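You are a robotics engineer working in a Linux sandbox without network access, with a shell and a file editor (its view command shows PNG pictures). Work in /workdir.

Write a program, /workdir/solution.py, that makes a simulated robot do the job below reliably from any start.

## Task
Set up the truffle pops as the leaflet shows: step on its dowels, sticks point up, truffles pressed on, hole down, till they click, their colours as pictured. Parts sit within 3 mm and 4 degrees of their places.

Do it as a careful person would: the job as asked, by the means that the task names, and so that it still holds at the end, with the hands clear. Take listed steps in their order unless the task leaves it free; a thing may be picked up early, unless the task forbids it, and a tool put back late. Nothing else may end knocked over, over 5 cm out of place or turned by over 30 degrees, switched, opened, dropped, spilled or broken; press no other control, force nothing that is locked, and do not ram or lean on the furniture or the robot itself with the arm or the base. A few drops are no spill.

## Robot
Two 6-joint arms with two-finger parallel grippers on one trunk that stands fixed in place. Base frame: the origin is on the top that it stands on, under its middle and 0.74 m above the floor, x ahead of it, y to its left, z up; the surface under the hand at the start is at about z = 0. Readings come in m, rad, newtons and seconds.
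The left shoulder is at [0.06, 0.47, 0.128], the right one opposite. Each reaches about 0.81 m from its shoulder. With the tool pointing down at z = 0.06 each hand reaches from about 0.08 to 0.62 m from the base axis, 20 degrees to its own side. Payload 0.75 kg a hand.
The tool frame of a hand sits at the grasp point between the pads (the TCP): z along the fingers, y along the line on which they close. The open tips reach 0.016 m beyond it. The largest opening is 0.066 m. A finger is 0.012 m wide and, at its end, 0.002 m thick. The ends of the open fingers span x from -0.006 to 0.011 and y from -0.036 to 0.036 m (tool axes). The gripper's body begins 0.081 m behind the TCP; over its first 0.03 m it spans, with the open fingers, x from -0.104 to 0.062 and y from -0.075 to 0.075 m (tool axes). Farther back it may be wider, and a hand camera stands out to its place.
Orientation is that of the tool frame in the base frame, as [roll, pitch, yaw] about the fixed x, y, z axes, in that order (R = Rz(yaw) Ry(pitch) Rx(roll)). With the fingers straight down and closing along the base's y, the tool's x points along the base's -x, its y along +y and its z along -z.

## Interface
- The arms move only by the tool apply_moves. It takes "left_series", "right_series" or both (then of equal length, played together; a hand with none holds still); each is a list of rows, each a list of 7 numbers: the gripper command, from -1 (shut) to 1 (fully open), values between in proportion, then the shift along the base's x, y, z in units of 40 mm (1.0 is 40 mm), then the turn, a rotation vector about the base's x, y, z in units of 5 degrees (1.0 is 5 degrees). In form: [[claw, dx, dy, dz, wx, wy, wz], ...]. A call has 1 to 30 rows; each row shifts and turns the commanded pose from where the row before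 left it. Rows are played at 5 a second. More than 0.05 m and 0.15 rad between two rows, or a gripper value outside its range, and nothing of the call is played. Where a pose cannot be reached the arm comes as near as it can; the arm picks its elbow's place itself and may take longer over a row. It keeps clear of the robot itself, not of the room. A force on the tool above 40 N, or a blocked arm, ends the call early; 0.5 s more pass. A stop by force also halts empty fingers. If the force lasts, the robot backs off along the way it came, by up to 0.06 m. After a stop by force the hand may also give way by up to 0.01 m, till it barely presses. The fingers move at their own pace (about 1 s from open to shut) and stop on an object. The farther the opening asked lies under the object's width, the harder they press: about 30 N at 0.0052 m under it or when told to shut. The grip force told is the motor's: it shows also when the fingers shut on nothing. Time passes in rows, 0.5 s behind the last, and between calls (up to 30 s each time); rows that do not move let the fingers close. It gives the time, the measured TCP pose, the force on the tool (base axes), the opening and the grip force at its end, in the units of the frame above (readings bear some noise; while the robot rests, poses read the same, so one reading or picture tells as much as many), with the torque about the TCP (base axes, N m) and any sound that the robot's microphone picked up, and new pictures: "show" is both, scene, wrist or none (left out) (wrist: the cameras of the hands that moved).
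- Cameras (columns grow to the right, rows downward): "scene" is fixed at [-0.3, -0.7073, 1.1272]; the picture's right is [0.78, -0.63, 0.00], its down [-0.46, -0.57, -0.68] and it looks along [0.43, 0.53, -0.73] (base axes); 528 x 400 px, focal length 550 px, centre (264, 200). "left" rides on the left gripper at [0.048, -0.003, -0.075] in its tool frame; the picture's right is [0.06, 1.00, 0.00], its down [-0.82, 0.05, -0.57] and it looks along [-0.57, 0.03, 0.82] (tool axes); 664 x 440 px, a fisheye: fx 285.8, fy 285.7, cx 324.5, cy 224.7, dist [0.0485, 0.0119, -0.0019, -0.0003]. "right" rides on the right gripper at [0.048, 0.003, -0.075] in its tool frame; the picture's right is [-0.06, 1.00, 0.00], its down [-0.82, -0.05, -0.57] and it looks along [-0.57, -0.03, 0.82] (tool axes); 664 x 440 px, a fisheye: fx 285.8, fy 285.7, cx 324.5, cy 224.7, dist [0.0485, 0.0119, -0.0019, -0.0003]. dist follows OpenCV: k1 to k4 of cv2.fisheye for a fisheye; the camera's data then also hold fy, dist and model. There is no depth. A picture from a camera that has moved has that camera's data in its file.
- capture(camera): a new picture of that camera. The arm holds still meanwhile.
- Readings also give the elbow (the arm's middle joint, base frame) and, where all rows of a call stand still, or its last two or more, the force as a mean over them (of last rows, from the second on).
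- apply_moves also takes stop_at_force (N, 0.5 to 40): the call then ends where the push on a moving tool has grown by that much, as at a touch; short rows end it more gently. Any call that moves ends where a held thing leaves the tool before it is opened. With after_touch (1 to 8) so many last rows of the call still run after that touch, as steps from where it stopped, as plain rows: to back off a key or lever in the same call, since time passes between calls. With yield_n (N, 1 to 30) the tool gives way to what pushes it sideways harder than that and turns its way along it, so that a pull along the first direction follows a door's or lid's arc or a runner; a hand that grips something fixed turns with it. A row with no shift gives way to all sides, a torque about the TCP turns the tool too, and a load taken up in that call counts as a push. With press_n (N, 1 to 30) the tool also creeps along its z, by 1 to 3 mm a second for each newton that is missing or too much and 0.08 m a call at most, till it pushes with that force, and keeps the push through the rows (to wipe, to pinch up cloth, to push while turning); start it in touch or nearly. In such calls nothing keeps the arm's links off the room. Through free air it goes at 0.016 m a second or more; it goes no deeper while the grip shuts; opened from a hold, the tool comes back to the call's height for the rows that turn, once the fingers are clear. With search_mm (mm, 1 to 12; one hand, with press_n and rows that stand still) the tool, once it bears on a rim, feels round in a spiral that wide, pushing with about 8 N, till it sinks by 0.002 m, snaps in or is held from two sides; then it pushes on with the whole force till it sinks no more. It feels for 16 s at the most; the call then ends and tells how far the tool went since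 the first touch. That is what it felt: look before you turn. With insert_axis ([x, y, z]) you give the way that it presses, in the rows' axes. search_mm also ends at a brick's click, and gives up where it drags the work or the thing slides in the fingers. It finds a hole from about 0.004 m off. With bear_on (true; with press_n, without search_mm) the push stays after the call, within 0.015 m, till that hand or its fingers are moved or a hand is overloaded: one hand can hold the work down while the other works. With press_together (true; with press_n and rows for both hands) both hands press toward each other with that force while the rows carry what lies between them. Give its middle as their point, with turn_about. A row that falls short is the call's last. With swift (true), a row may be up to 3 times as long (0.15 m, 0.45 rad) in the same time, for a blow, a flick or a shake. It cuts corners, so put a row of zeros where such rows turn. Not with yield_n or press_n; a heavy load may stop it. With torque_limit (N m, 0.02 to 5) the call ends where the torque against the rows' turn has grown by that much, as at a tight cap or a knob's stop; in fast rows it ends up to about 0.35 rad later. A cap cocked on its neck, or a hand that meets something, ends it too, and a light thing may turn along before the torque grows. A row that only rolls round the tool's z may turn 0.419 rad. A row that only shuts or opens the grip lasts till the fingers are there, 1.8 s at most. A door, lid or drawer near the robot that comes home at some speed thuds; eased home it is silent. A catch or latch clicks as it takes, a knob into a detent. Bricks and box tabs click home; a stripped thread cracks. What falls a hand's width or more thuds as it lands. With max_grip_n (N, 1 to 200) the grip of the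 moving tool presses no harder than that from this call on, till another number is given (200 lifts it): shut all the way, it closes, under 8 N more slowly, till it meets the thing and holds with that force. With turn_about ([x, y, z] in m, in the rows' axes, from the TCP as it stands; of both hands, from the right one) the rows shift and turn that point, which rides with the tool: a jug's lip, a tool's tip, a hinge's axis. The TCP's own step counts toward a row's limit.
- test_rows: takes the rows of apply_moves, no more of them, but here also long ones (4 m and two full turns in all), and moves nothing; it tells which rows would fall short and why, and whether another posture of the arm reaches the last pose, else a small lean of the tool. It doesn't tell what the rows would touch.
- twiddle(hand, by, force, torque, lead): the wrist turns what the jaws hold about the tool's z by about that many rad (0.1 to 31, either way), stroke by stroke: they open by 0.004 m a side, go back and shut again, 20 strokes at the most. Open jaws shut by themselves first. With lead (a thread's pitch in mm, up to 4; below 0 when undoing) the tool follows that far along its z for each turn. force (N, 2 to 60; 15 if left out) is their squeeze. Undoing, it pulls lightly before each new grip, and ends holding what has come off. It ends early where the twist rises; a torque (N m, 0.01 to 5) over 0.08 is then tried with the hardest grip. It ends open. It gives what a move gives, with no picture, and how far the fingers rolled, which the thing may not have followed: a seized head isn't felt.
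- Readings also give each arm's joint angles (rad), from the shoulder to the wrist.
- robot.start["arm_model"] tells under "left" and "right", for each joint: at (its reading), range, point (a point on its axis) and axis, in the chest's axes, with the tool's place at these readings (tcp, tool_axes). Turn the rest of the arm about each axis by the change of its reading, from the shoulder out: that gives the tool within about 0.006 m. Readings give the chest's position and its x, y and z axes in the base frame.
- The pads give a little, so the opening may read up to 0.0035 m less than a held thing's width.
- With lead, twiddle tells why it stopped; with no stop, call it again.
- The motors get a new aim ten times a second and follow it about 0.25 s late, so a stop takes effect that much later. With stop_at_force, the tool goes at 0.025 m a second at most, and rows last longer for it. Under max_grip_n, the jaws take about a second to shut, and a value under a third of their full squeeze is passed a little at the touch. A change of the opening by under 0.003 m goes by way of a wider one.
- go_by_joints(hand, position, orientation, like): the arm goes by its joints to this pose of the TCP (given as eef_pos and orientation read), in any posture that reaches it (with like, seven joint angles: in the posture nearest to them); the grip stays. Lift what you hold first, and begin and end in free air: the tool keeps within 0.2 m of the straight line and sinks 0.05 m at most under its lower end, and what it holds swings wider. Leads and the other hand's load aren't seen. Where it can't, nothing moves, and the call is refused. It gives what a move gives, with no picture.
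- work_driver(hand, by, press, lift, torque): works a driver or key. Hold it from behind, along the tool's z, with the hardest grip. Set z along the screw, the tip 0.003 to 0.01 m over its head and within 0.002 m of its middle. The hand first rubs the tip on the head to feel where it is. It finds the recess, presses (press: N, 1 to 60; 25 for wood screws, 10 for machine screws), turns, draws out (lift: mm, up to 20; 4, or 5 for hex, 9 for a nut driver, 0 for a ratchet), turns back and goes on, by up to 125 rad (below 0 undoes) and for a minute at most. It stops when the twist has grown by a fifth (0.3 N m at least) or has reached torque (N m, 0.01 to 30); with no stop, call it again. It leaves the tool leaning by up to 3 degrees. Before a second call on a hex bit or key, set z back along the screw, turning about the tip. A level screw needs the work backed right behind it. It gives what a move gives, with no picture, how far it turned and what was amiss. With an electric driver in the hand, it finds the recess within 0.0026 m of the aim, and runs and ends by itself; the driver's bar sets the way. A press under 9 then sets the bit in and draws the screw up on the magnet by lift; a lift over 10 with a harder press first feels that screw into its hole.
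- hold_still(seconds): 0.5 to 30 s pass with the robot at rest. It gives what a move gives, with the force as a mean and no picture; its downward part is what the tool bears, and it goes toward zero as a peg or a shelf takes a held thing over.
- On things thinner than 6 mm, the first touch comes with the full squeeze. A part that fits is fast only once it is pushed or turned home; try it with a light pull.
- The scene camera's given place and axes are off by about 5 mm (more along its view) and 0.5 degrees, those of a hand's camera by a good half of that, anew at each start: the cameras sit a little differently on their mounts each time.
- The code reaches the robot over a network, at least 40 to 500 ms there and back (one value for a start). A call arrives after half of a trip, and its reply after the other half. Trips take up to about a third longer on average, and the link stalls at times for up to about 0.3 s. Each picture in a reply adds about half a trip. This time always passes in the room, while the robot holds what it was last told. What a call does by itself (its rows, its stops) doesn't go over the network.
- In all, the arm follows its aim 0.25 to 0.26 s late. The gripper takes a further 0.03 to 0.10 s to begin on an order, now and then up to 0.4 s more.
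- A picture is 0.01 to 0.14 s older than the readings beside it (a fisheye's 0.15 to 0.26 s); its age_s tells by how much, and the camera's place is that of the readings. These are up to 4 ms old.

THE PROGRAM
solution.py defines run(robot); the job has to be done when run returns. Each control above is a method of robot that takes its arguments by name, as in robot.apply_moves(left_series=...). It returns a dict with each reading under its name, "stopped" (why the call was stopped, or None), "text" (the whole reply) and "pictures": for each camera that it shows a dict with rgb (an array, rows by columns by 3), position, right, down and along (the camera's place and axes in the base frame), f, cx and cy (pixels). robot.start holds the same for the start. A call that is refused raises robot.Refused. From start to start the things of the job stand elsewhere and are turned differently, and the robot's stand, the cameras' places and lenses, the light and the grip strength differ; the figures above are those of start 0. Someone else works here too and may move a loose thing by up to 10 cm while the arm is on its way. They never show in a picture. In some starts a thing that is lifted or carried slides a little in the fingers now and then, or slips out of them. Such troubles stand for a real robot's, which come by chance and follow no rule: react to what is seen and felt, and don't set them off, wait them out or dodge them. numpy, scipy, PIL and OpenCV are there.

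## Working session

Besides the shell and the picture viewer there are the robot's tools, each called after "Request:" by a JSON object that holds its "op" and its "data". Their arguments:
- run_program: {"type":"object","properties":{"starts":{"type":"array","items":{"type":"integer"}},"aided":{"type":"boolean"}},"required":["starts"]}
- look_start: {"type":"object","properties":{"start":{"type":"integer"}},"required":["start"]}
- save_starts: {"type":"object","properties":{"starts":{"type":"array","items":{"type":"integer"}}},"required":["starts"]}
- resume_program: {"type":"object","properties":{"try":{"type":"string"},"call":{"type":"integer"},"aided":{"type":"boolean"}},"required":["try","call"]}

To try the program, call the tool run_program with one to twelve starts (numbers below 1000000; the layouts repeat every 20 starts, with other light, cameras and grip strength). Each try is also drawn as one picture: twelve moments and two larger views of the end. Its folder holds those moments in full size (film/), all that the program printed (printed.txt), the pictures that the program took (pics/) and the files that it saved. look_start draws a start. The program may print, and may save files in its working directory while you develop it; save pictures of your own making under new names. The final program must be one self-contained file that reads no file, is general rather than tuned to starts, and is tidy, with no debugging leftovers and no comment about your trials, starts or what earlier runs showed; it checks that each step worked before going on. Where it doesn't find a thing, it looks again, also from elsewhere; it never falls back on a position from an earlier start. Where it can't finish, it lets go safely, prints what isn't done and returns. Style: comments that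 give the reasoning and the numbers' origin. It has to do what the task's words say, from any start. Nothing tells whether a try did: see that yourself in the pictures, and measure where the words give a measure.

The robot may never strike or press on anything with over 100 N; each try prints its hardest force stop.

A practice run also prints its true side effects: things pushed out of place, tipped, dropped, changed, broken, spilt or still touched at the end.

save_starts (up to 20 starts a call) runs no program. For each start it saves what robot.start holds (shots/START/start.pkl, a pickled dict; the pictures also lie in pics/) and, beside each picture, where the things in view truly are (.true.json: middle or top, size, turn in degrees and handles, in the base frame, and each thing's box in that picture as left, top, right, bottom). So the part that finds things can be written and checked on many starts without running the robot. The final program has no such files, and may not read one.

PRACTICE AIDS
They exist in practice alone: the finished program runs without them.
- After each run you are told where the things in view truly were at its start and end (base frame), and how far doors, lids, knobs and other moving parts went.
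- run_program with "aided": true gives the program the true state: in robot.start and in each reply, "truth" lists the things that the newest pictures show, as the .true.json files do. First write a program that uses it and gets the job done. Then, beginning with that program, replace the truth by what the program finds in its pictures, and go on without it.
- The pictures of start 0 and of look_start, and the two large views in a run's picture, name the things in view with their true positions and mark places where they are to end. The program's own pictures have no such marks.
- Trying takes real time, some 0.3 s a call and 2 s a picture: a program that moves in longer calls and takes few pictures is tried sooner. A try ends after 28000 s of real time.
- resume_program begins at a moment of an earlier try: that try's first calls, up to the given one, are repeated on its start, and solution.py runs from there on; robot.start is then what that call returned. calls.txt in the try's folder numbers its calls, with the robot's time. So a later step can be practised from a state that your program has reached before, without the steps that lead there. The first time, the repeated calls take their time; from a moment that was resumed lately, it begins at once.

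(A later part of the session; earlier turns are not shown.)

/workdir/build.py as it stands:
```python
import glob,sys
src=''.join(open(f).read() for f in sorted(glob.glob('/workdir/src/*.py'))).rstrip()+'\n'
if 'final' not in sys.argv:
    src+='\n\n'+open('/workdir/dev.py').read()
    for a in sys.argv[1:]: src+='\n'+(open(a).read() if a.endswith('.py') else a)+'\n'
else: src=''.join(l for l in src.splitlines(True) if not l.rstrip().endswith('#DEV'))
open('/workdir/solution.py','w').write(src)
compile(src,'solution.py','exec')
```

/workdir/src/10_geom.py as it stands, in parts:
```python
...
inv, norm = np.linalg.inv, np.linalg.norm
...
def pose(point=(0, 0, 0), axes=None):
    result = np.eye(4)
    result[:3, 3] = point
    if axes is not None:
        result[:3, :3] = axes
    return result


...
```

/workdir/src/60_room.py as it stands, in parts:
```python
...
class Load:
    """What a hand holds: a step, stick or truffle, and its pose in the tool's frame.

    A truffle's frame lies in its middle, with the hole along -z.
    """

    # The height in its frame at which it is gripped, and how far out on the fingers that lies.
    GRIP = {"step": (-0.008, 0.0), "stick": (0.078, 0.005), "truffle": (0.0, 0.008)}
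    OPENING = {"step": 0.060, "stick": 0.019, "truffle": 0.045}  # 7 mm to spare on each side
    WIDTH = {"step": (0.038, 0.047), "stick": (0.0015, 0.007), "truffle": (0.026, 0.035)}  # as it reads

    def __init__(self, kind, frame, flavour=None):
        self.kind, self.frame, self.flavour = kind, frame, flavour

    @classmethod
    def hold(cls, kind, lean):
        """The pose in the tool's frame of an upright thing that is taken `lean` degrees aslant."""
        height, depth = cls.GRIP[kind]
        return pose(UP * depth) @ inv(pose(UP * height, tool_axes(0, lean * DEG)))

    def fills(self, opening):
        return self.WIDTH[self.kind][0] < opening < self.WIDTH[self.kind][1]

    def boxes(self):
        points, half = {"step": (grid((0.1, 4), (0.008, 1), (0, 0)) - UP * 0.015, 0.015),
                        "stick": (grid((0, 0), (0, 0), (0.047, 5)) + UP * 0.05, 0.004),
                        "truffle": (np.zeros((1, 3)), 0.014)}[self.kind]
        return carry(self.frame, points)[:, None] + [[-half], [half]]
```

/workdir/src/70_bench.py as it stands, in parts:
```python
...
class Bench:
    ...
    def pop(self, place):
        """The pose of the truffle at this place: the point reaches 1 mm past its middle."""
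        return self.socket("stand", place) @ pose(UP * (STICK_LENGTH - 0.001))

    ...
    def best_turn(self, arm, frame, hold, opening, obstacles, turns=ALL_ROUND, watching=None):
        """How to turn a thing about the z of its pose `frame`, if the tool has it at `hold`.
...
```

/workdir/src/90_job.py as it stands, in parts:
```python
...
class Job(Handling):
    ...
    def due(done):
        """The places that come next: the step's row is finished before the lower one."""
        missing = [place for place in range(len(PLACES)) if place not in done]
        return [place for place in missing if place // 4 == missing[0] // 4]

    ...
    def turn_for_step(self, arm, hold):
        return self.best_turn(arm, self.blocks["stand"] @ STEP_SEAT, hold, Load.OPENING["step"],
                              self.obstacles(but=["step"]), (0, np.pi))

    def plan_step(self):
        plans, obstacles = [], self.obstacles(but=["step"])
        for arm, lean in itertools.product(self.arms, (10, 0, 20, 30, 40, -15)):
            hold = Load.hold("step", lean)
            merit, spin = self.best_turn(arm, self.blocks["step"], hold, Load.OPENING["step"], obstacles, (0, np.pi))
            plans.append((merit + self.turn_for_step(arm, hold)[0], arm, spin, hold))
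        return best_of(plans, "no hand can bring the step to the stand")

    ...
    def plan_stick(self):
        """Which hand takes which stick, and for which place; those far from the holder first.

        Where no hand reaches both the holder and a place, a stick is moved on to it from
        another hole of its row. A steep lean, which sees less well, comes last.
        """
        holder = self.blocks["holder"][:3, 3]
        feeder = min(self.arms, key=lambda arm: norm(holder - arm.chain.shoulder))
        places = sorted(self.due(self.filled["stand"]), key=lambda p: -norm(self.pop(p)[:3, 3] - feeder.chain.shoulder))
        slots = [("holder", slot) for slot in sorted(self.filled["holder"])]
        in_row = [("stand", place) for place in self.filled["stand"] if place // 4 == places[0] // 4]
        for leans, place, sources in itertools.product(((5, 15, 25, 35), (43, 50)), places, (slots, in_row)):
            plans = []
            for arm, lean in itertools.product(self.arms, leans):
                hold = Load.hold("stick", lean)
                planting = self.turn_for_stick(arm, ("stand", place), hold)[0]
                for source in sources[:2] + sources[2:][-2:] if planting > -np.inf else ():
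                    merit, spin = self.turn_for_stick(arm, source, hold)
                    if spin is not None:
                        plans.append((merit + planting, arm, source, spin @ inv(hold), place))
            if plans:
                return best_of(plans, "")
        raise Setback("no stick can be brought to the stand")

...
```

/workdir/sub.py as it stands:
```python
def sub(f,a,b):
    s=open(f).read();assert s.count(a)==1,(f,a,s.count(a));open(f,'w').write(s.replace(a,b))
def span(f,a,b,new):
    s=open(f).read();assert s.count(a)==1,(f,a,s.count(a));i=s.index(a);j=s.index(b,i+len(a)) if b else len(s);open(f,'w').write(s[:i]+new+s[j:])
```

View /workdir/v/m.png

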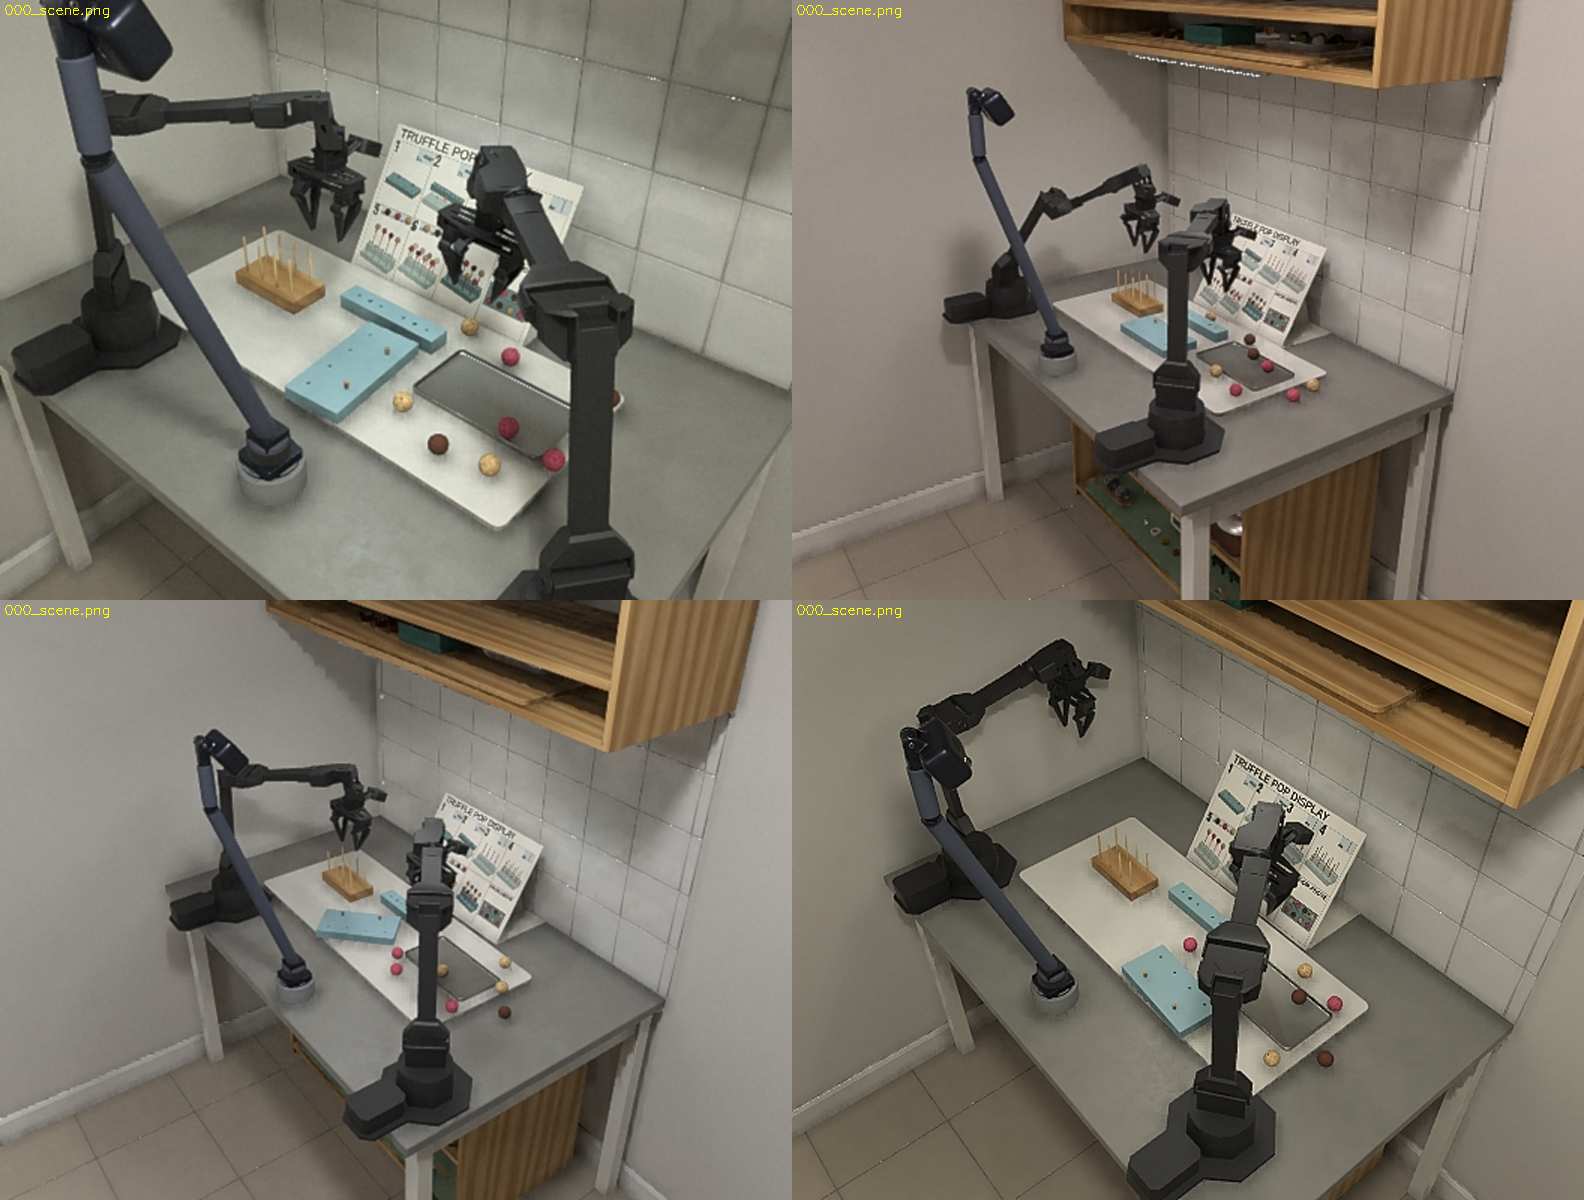

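```bash
cd /workdir && python3 - <<'E'
from sub import *
f='src/90_job.py'
sub(f,'''        for arm, lean in itertools.product(self.arms, (10, 0, 20, 30, 40, -15)):
            hold = Load.hold("step", lean)
            merit, spin = self.best_turn(arm, self.blocks["step"], hold, Load.OPENING["step"], obstacles, (0, np.pi))
            plans.append((merit + self.turn_for_step(arm, hold)[0], arm, spin, hold))
''','''        for arm, lean, aside in itertools.product(self.arms, (10, 0, 20, 30, 40, -15), (0, 0.012, -0.012, 0.024, -0.024)):
            hold = Load.hold("step", lean) @ pose(X * aside)
            merit, spin = self.best_turn(arm, self.blocks["step"], hold, Load.OPENING["step"], obstacles, (0, np.pi))
            plans.append((merit + self.turn_for_step(arm, hold)[0] - 0.3 * abs(aside), arm, spin, hold))
''')
span(f,'''        in_row = [("stand"''','''            plans = []
            for arm, lean in itertools.product(self.arms, leans):''','''        for leans, place, moving_on in itertools.product(((5, 15, 25, 35), (43, 50)), places, (False, True)):
            sources = slots
            if moving_on:
                sources = [("stand", p) for p in self.filled["stand"] if p // 4 == place // 4 and far(p) < far(place)]
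''')
sub(f,'''        places = sorted(self.due(self.filled["stand"]), key=lambda p: -norm(self.pop(p)[:3, 3] - feeder.chain.shoulder))
''','''
        def far(place):
            return norm(self.pop(place)[:3, 3] - feeder.chain.shoulder)

        places = sorted(self.due(self.filled["stand"]), key=far, reverse=True)
''')
sub('src/60_room.py','''OPENING = {"step": 0.060, "stick": 0.019, "truffle": 0.045}  # 7 mm to spare on each side''','''OPENING = {"step": 0.055, "stick": 0.019, "truffle": 0.045}  # some 6 mm to spare on each side''')
E
python3 build.py; (python3 plan.py 7 9 &  python3 plan.py 14 16; wait)
```

```text
7 6s step r0(23) rh0>0/35(15) lh7>2/25(25) rs2>1/5(31) lh6>2/25(25) lh5>3/15(29) rh4>4/35(22) lh3>6/25(23) rs6>5/5(30) lh2>6/25(23) lh1>7/15(29) 
      r>3/12(29,14) r>2/5(28,15) r>1/5(31,15) r>0/5(30,15) r>7/5(27,12) r>6/20(24,10) r>5/20(24,10) r>4/20(23,10)
14 6s step r0(14) lh7>3/35(19) lh6>2/25(26) lh5>1/15(29) lh4>0/5(31) lh3>7/25(26) lh2>6/15(28) lh1>5/5(30) lh0>4/5(29) 
      l>0/28(26,13) r>1/12(29,15) r>2/5(31,15) r>3/5(31,15) r>4/12(26,12) r>5/20(24,12) r>6/20(26,12) r>7/20(26,12)
16 8s step l0(16) lh0>3/5(29) lh1>2/5(29) lh6>1/5(29) lh7>0/5(30) lh5>7/5(29) lh4>6/5(30) lh2>5/5(28) lh3>4/5(30) 
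      l>0/5(30,15) l>1/20(27,13) r>2/5(-5,-inf) l>2/5(31,15) r>3/28(14,4) r>4/28(20,9) r>5/28(22,12) r>6/20(26,12) r>7/20(26,12)
9 11s step l0(10) lh0>0/5(29) lh1>1/5(29) lh6>2/5(29) lh7>3/5(31) lh5>4/5(30) lh4>5/5(30) lh2>6/5(29) lh3>7/5(30) 
      l>0/5(30,15) r>1/20(26,13) r>2/12(28,13) r>3/5(29,14) r>4/5(-5,-inf) l>4/5(30,15) r>5/5(-5,-inf) l>5/12(24,9) r>6/5(-5,-inf) l>6/12(24,9) r>7/12(18,3)
```

Request:
{"op": "run_program", "data": {"starts": [0,2,4,9], "aided": true}}

```text
start 0: the program ran to its end; ended at 221 s after 72 calls; force stops 0; side effects: none; picture: runs/010_start0/film.png
truly, at the start (base frame, m): pop stand middle [0.2, 0.093, 0.034], turned -141.0 degrees; upper step middle [0.461, 0.28, 0.029], turned 89.0 degrees; pop stick middle [0.309, 0.363, 0.07], turned -90.0 degrees; pop stick middle [0.309, 0.321, 0.07], turned -90.0 degrees; pop stick middle [0.309, 0.279, 0.07], turned -90.0 degrees; pop stick middle [0.309, 0.237, 0.07], turned -90.0 degrees; pop stick middle [0.359, 0.363, 0.07], turned -90.0 degrees; pop stick middle [0.359, 0.321, 0.07], turned -90.0 degrees; pop stick middle [0.359, 0.279, 0.07], turned -90.0 degrees; pop stick middle [0.359, 0.237, 0.07], turned -90.0 degrees; raspberry truffle middle [0.365, -0.386, 0.015], turned -128.0 degrees; cocoa truffle middle [0.254, -0.232, 0.03], turned -154.0 degrees; almond truffle middle [0.401, -0.022, 0.029], turned 13.0 degrees; raspberry truffle middle [0.395, 0.052, 0.029], turned -178.0 degrees; almond truffle middle [0.445, -0.147, 0.029], turned -86.0 degrees; raspberry truffle middle [0.381, -0.154, 0.033], turned 136.0 degrees
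truly, at the end (base frame, m): pop stand middle [0.2, 0.093, 0.034], turned -141.0 degrees; upper step middle [0.461, 0.28, 0.029], turned 89.0 degrees; pop stick middle [0.309, 0.363, 0.07], turned -90.0 degrees; pop stick middle [0.309, 0.321, 0.07], turned -90.0 degrees; pop stick middle [0.309, 0.279, 0.07], turned -90.0 degrees; pop stick middle [0.309, 0.237, 0.07], turned -90.0 degrees; pop stick middle [0.359, 0.363, 0.07], turned -90.0 degrees; pop stick middle [0.359, 0.321, 0.07], turned -90.0 degrees; pop stick middle [0.359, 0.279, 0.07], turned -90.0 degrees; pop stick middle [0.359, 0.237, 0.07], turned -90.0 degrees; raspberry truffle middle [0.365, -0.386, 0.015], turned -128.0 degrees; cocoa truffle middle [0.254, -0.232, 0.03], turned -154.0 degrees; almond truffle middle [0.401, -0.022, 0.029], turned 13.0 degrees; raspberry truffle middle [0.395, 0.052, 0.029], turned -178.0 degrees; almond truffle middle [0.445, -0.147, 0.029], turned -86.0 degrees; raspberry truffle middle [0.381, -0.154, 0.033], turned 136.0 degrees
Setback: the right hand can't look at [0.19 0.09 0.04].
Setback: the right hand can't look at [0.19 0.09 0.04].
Setback: the right hand can't look at [0.19 0.09 0.04].
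Setback: the right hand can't look at [0.19 0.09 0.04].
Setback: the right hand can't look at [0.19 0.09 0.04].
Setback: the right hand can't look at [0.19 0.09 0.04].

start 2: the program ran to its end; ended at 201 s after 72 calls; force stops 0; side effects: none; picture: runs/010_start2/film.png
truly, at the start (base frame, m): pop stand middle [0.165, 0.086, 0.034], turned 101.0 degrees; upper step middle [0.384, 0.057, 0.029], turned -90.0 degrees; pop stick middle [0.304, 0.36, 0.07], turned -90.0 degrees; pop stick middle [0.304, 0.318, 0.07], turned -90.0 degrees; pop stick middle [0.304, 0.276, 0.07], turned -90.0 degrees; pop stick middle [0.304, 0.234, 0.07], turned -90.0 degrees; pop stick middle [0.354, 0.36, 0.07], turned -90.0 degrees; pop stick middle [0.354, 0.318, 0.07], turned -90.0 degrees; pop stick middle [0.354, 0.276, 0.07], turned -90.0 degrees; pop stick middle [0.354, 0.234, 0.07], turned -90.0 degrees; raspberry truffle middle [0.318, 0.13, 0.029], turned -83.0 degrees; cocoa truffle middle [0.471, -0.195, 0.029], turned -165.0 degrees; almond truffle middle [0.196, -0.219, 0.029], turned 51.0 degrees; raspberry truffle middle [0.297, -0.312, 0.033], turned -71.0 degrees; almond truffle middle [0.455, -0.288, 0.029], turned 159.0 degrees; raspberry truffle middle [0.201, -0.434, 0.015], turned 172.0 degrees
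truly, at the end (base frame, m): pop stand middle [0.165, 0.086, 0.034], turned 101.0 degrees; upper step middle [0.384, 0.057, 0.029], turned -90.0 degrees; pop stick middle [0.304, 0.234, 0.07], turned -90.0 degrees; pop stick middle [0.354, 0.36, 0.07], turned -90.0 degrees; pop stick middle [0.354, 0.318, 0.07], turned -90.0 degrees; pop stick middle [0.354, 0.276, 0.07], turned -90.0 degrees; pop stick middle [0.354, 0.234, 0.07], turned -90.0 degrees; raspberry truffle middle [0.318, 0.13, 0.029], turned -83.0 degrees; cocoa truffle middle [0.471, -0.195, 0.029], turned -165.0 degrees; almond truffle middle [0.196, -0.219, 0.029], turned 51.0 degrees; raspberry truffle middle [0.297, -0.312, 0.033], turned -71.0 degrees; almond truffle middle [0.455, -0.288, 0.029], turned 159.0 degrees; raspberry truffle middle [0.201, -0.434, 0.015], turned 172.0 degrees; cocoa truffle middle [0.359, -0.303, 0.033], turned -177.0 degrees; almond truffle middle [0.442, 0.001, 0.029], turned -14.0 degrees; stick holder middle [0.329, 0.297, 0.028], turned -90.0 degrees
Setback: the right hand can't look at [0.17 0.09 0.04].
Setback: the right hand can't look at [0.17 0.09 0.04].
Setback: the right hand can't look at [0.17 0.09 0.04].
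Setback: the right hand can't look at [0.17 0.09 0.04].
Setback: the right hand can't look at [0.17 0.09 0.04].
Setback: the right hand can't look at [0.17 0.09 0.04].

start 4: the program ran to its end; ended at 1011 s after 401 calls; force stops 0; side effects: none; picture: runs/010_start4/film.png
truly, at the start (base frame, m): pop stand middle [0.236, 0.004, 0.034], turned -89.0 degrees; upper step middle [0.432, 0.039, 0.029], turned 96.0 degrees; pop stick middle [0.292, 0.308, 0.07], turned -89.0 degrees; pop stick middle [0.292, 0.266, 0.07], turned -89.0 degrees; pop stick middle [0.293, 0.224, 0.07], turned -89.0 degrees; pop stick middle [0.293, 0.182, 0.07], turned -89.0 degrees; pop stick middle [0.342, 0.308, 0.07], turned -89.0 degrees; pop stick middle [0.342, 0.266, 0.07], turned -89.0 degrees; pop stick middle [0.343, 0.224, 0.07], turned -89.0 degrees; pop stick middle [0.343, 0.182, 0.07], turned -89.0 degrees; raspberry truffle middle [0.209, -0.363, 0.029], turned 103.0 degrees; cocoa truffle middle [0.417, -0.369, 0.03], turned 133.0 degrees; almond truffle middle [0.282, -0.285, 0.033], turned -44.0 degrees; raspberry truffle middle [0.139, 0.01, 0.029], turned -68.0 degrees; almond truffle middle [0.381, -0.508, 0.015], turned -158.0 degrees; raspberry truffle middle [0.469, -0.244, 0.029], turned 101.0 degrees
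truly, at the end (base frame, m): pop stand middle [0.236, 0.004, 0.034], turned -89.0 degrees; upper step middle [0.265, 0.004, 0.055], turned 91.0 degrees; pop stick middle [0.266, -0.077, 0.102], turned -122.0 degrees; pop stick middle [0.266, -0.024, 0.102], turned -118.0 degrees; pop stick middle [0.264, 0.03, 0.102], turned -84.0 degrees; pop stick middle [0.262, 0.085, 0.102], turned -104.0 degrees; pop stick middle [0.208, -0.078, 0.072], turned -121.0 degrees; pop stick middle [0.207, -0.024, 0.072], turned -118.0 degrees; pop stick middle [0.206, 0.03, 0.072], turned -104.0 degrees; pop stick middle [0.206, 0.084, 0.072], turned -59.0 degrees; raspberry truffle middle [0.209, -0.363, 0.029], turned 103.0 degrees; cocoa truffle middle [0.417, -0.369, 0.03], turned 133.0 degrees; almond truffle middle [0.26, 0.085, 0.151], turned 48.0 degrees; raspberry truffle middle [0.263, 0.028, 0.151], turned -83.0 degrees; almond truffle middle [0.391, 0.009, 0.029], turned -25.0 degrees; raspberry truffle middle [0.469, -0.244, 0.029], turned 101.0 degrees
Setback: the stick doesn't go right down.
Setback: the stick doesn't go right down.
Setback: the stick doesn't go right down.
Setback: the stand isn't where it was.
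Setback: the right arm was stopped: stopped in row 12 (right hand): the held thing left the tool; the commanded pose is now the measured one.
Setback: the almond truffle isn't where it was.

start 9: the program ran to its end; ended at 409 s after 150 calls; force stops 0; side effects: none; picture: runs/010_start9/film.png
truly, at the start (base frame, m): pop stand middle [0.239, 0.063, 0.034], turned -175.0 degrees; upper step middle [0.389, 0.11, 0.029], turned -90.0 degrees; pop stick middle [0.309, 0.413, 0.07], turned -90.0 degrees; pop stick middle [0.309, 0.371, 0.07], turned -90.0 degrees; pop stick middle [0.309, 0.329, 0.07], turned -90.0 degrees; pop stick middle [0.309, 0.287, 0.07], turned -90.0 degrees; pop stick middle [0.359, 0.413, 0.07], turned -90.0 degrees; pop stick middle [0.359, 0.371, 0.07], turned -90.0 degrees; pop stick middle [0.359, 0.329, 0.07], turned -90.0 degrees; pop stick middle [0.359, 0.287, 0.07], turned -90.0 degrees; raspberry truffle middle [0.28, -0.302, 0.029], turned 59.0 degrees; cocoa truffle middle [0.194, -0.154, 0.029], turned 123.0 degrees; almond truffle middle [0.21, -0.236, 0.029], turned -41.0 degrees; raspberry truffle middle [0.289, -0.215, 0.033], turned 143.0 degrees; almond truffle middle [0.231, -0.052, 0.029], turned -168.0 degrees; raspberry truffle middle [0.438, -0.116, 0.029], turned 161.0 degrees
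truly, at the end (base frame, m): pop stand middle [0.239, 0.063, 0.034], turned -175.0 degrees; upper step middle [0.389, 0.11, 0.029], turned -90.0 degrees; pop stick middle [0.309, 0.413, 0.07], turned -90.0 degrees; pop stick middle [0.309, 0.371, 0.07], turned -90.0 degrees; pop stick middle [0.309, 0.329, 0.07], turned -90.0 degrees; pop stick middle [0.309, 0.287, 0.07], turned -90.0 degrees; pop stick middle [0.359, 0.413, 0.07], turned -90.0 degrees; pop stick middle [0.359, 0.371, 0.07], turned -90.0 degrees; pop stick middle [0.359, 0.329, 0.07], turned -90.0 degrees; pop stick middle [0.359, 0.287, 0.07], turned -90.0 degrees; raspberry truffle middle [0.28, -0.302, 0.029], turned 59.0 degrees; cocoa truffle middle [0.194, -0.154, 0.029], turned 123.0 degrees; almond truffle middle [0.21, -0.236, 0.029], turned -41.0 degrees; raspberry truffle middle [0.289, -0.215, 0.033], turned 143.0 degrees; almond truffle middle [0.231, -0.052, 0.029], turned -168.0 degrees; raspberry truffle middle [0.438, -0.116, 0.029], turned 161.0 degrees
Setback: the step isn't to be seen.
Setback: the step isn't to be seen.
Setback: the step isn't to be seen.
Setback: the step isn't to be seen.
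Setback: the step isn't to be seen.
Setback: the step isn't to be seen.
```

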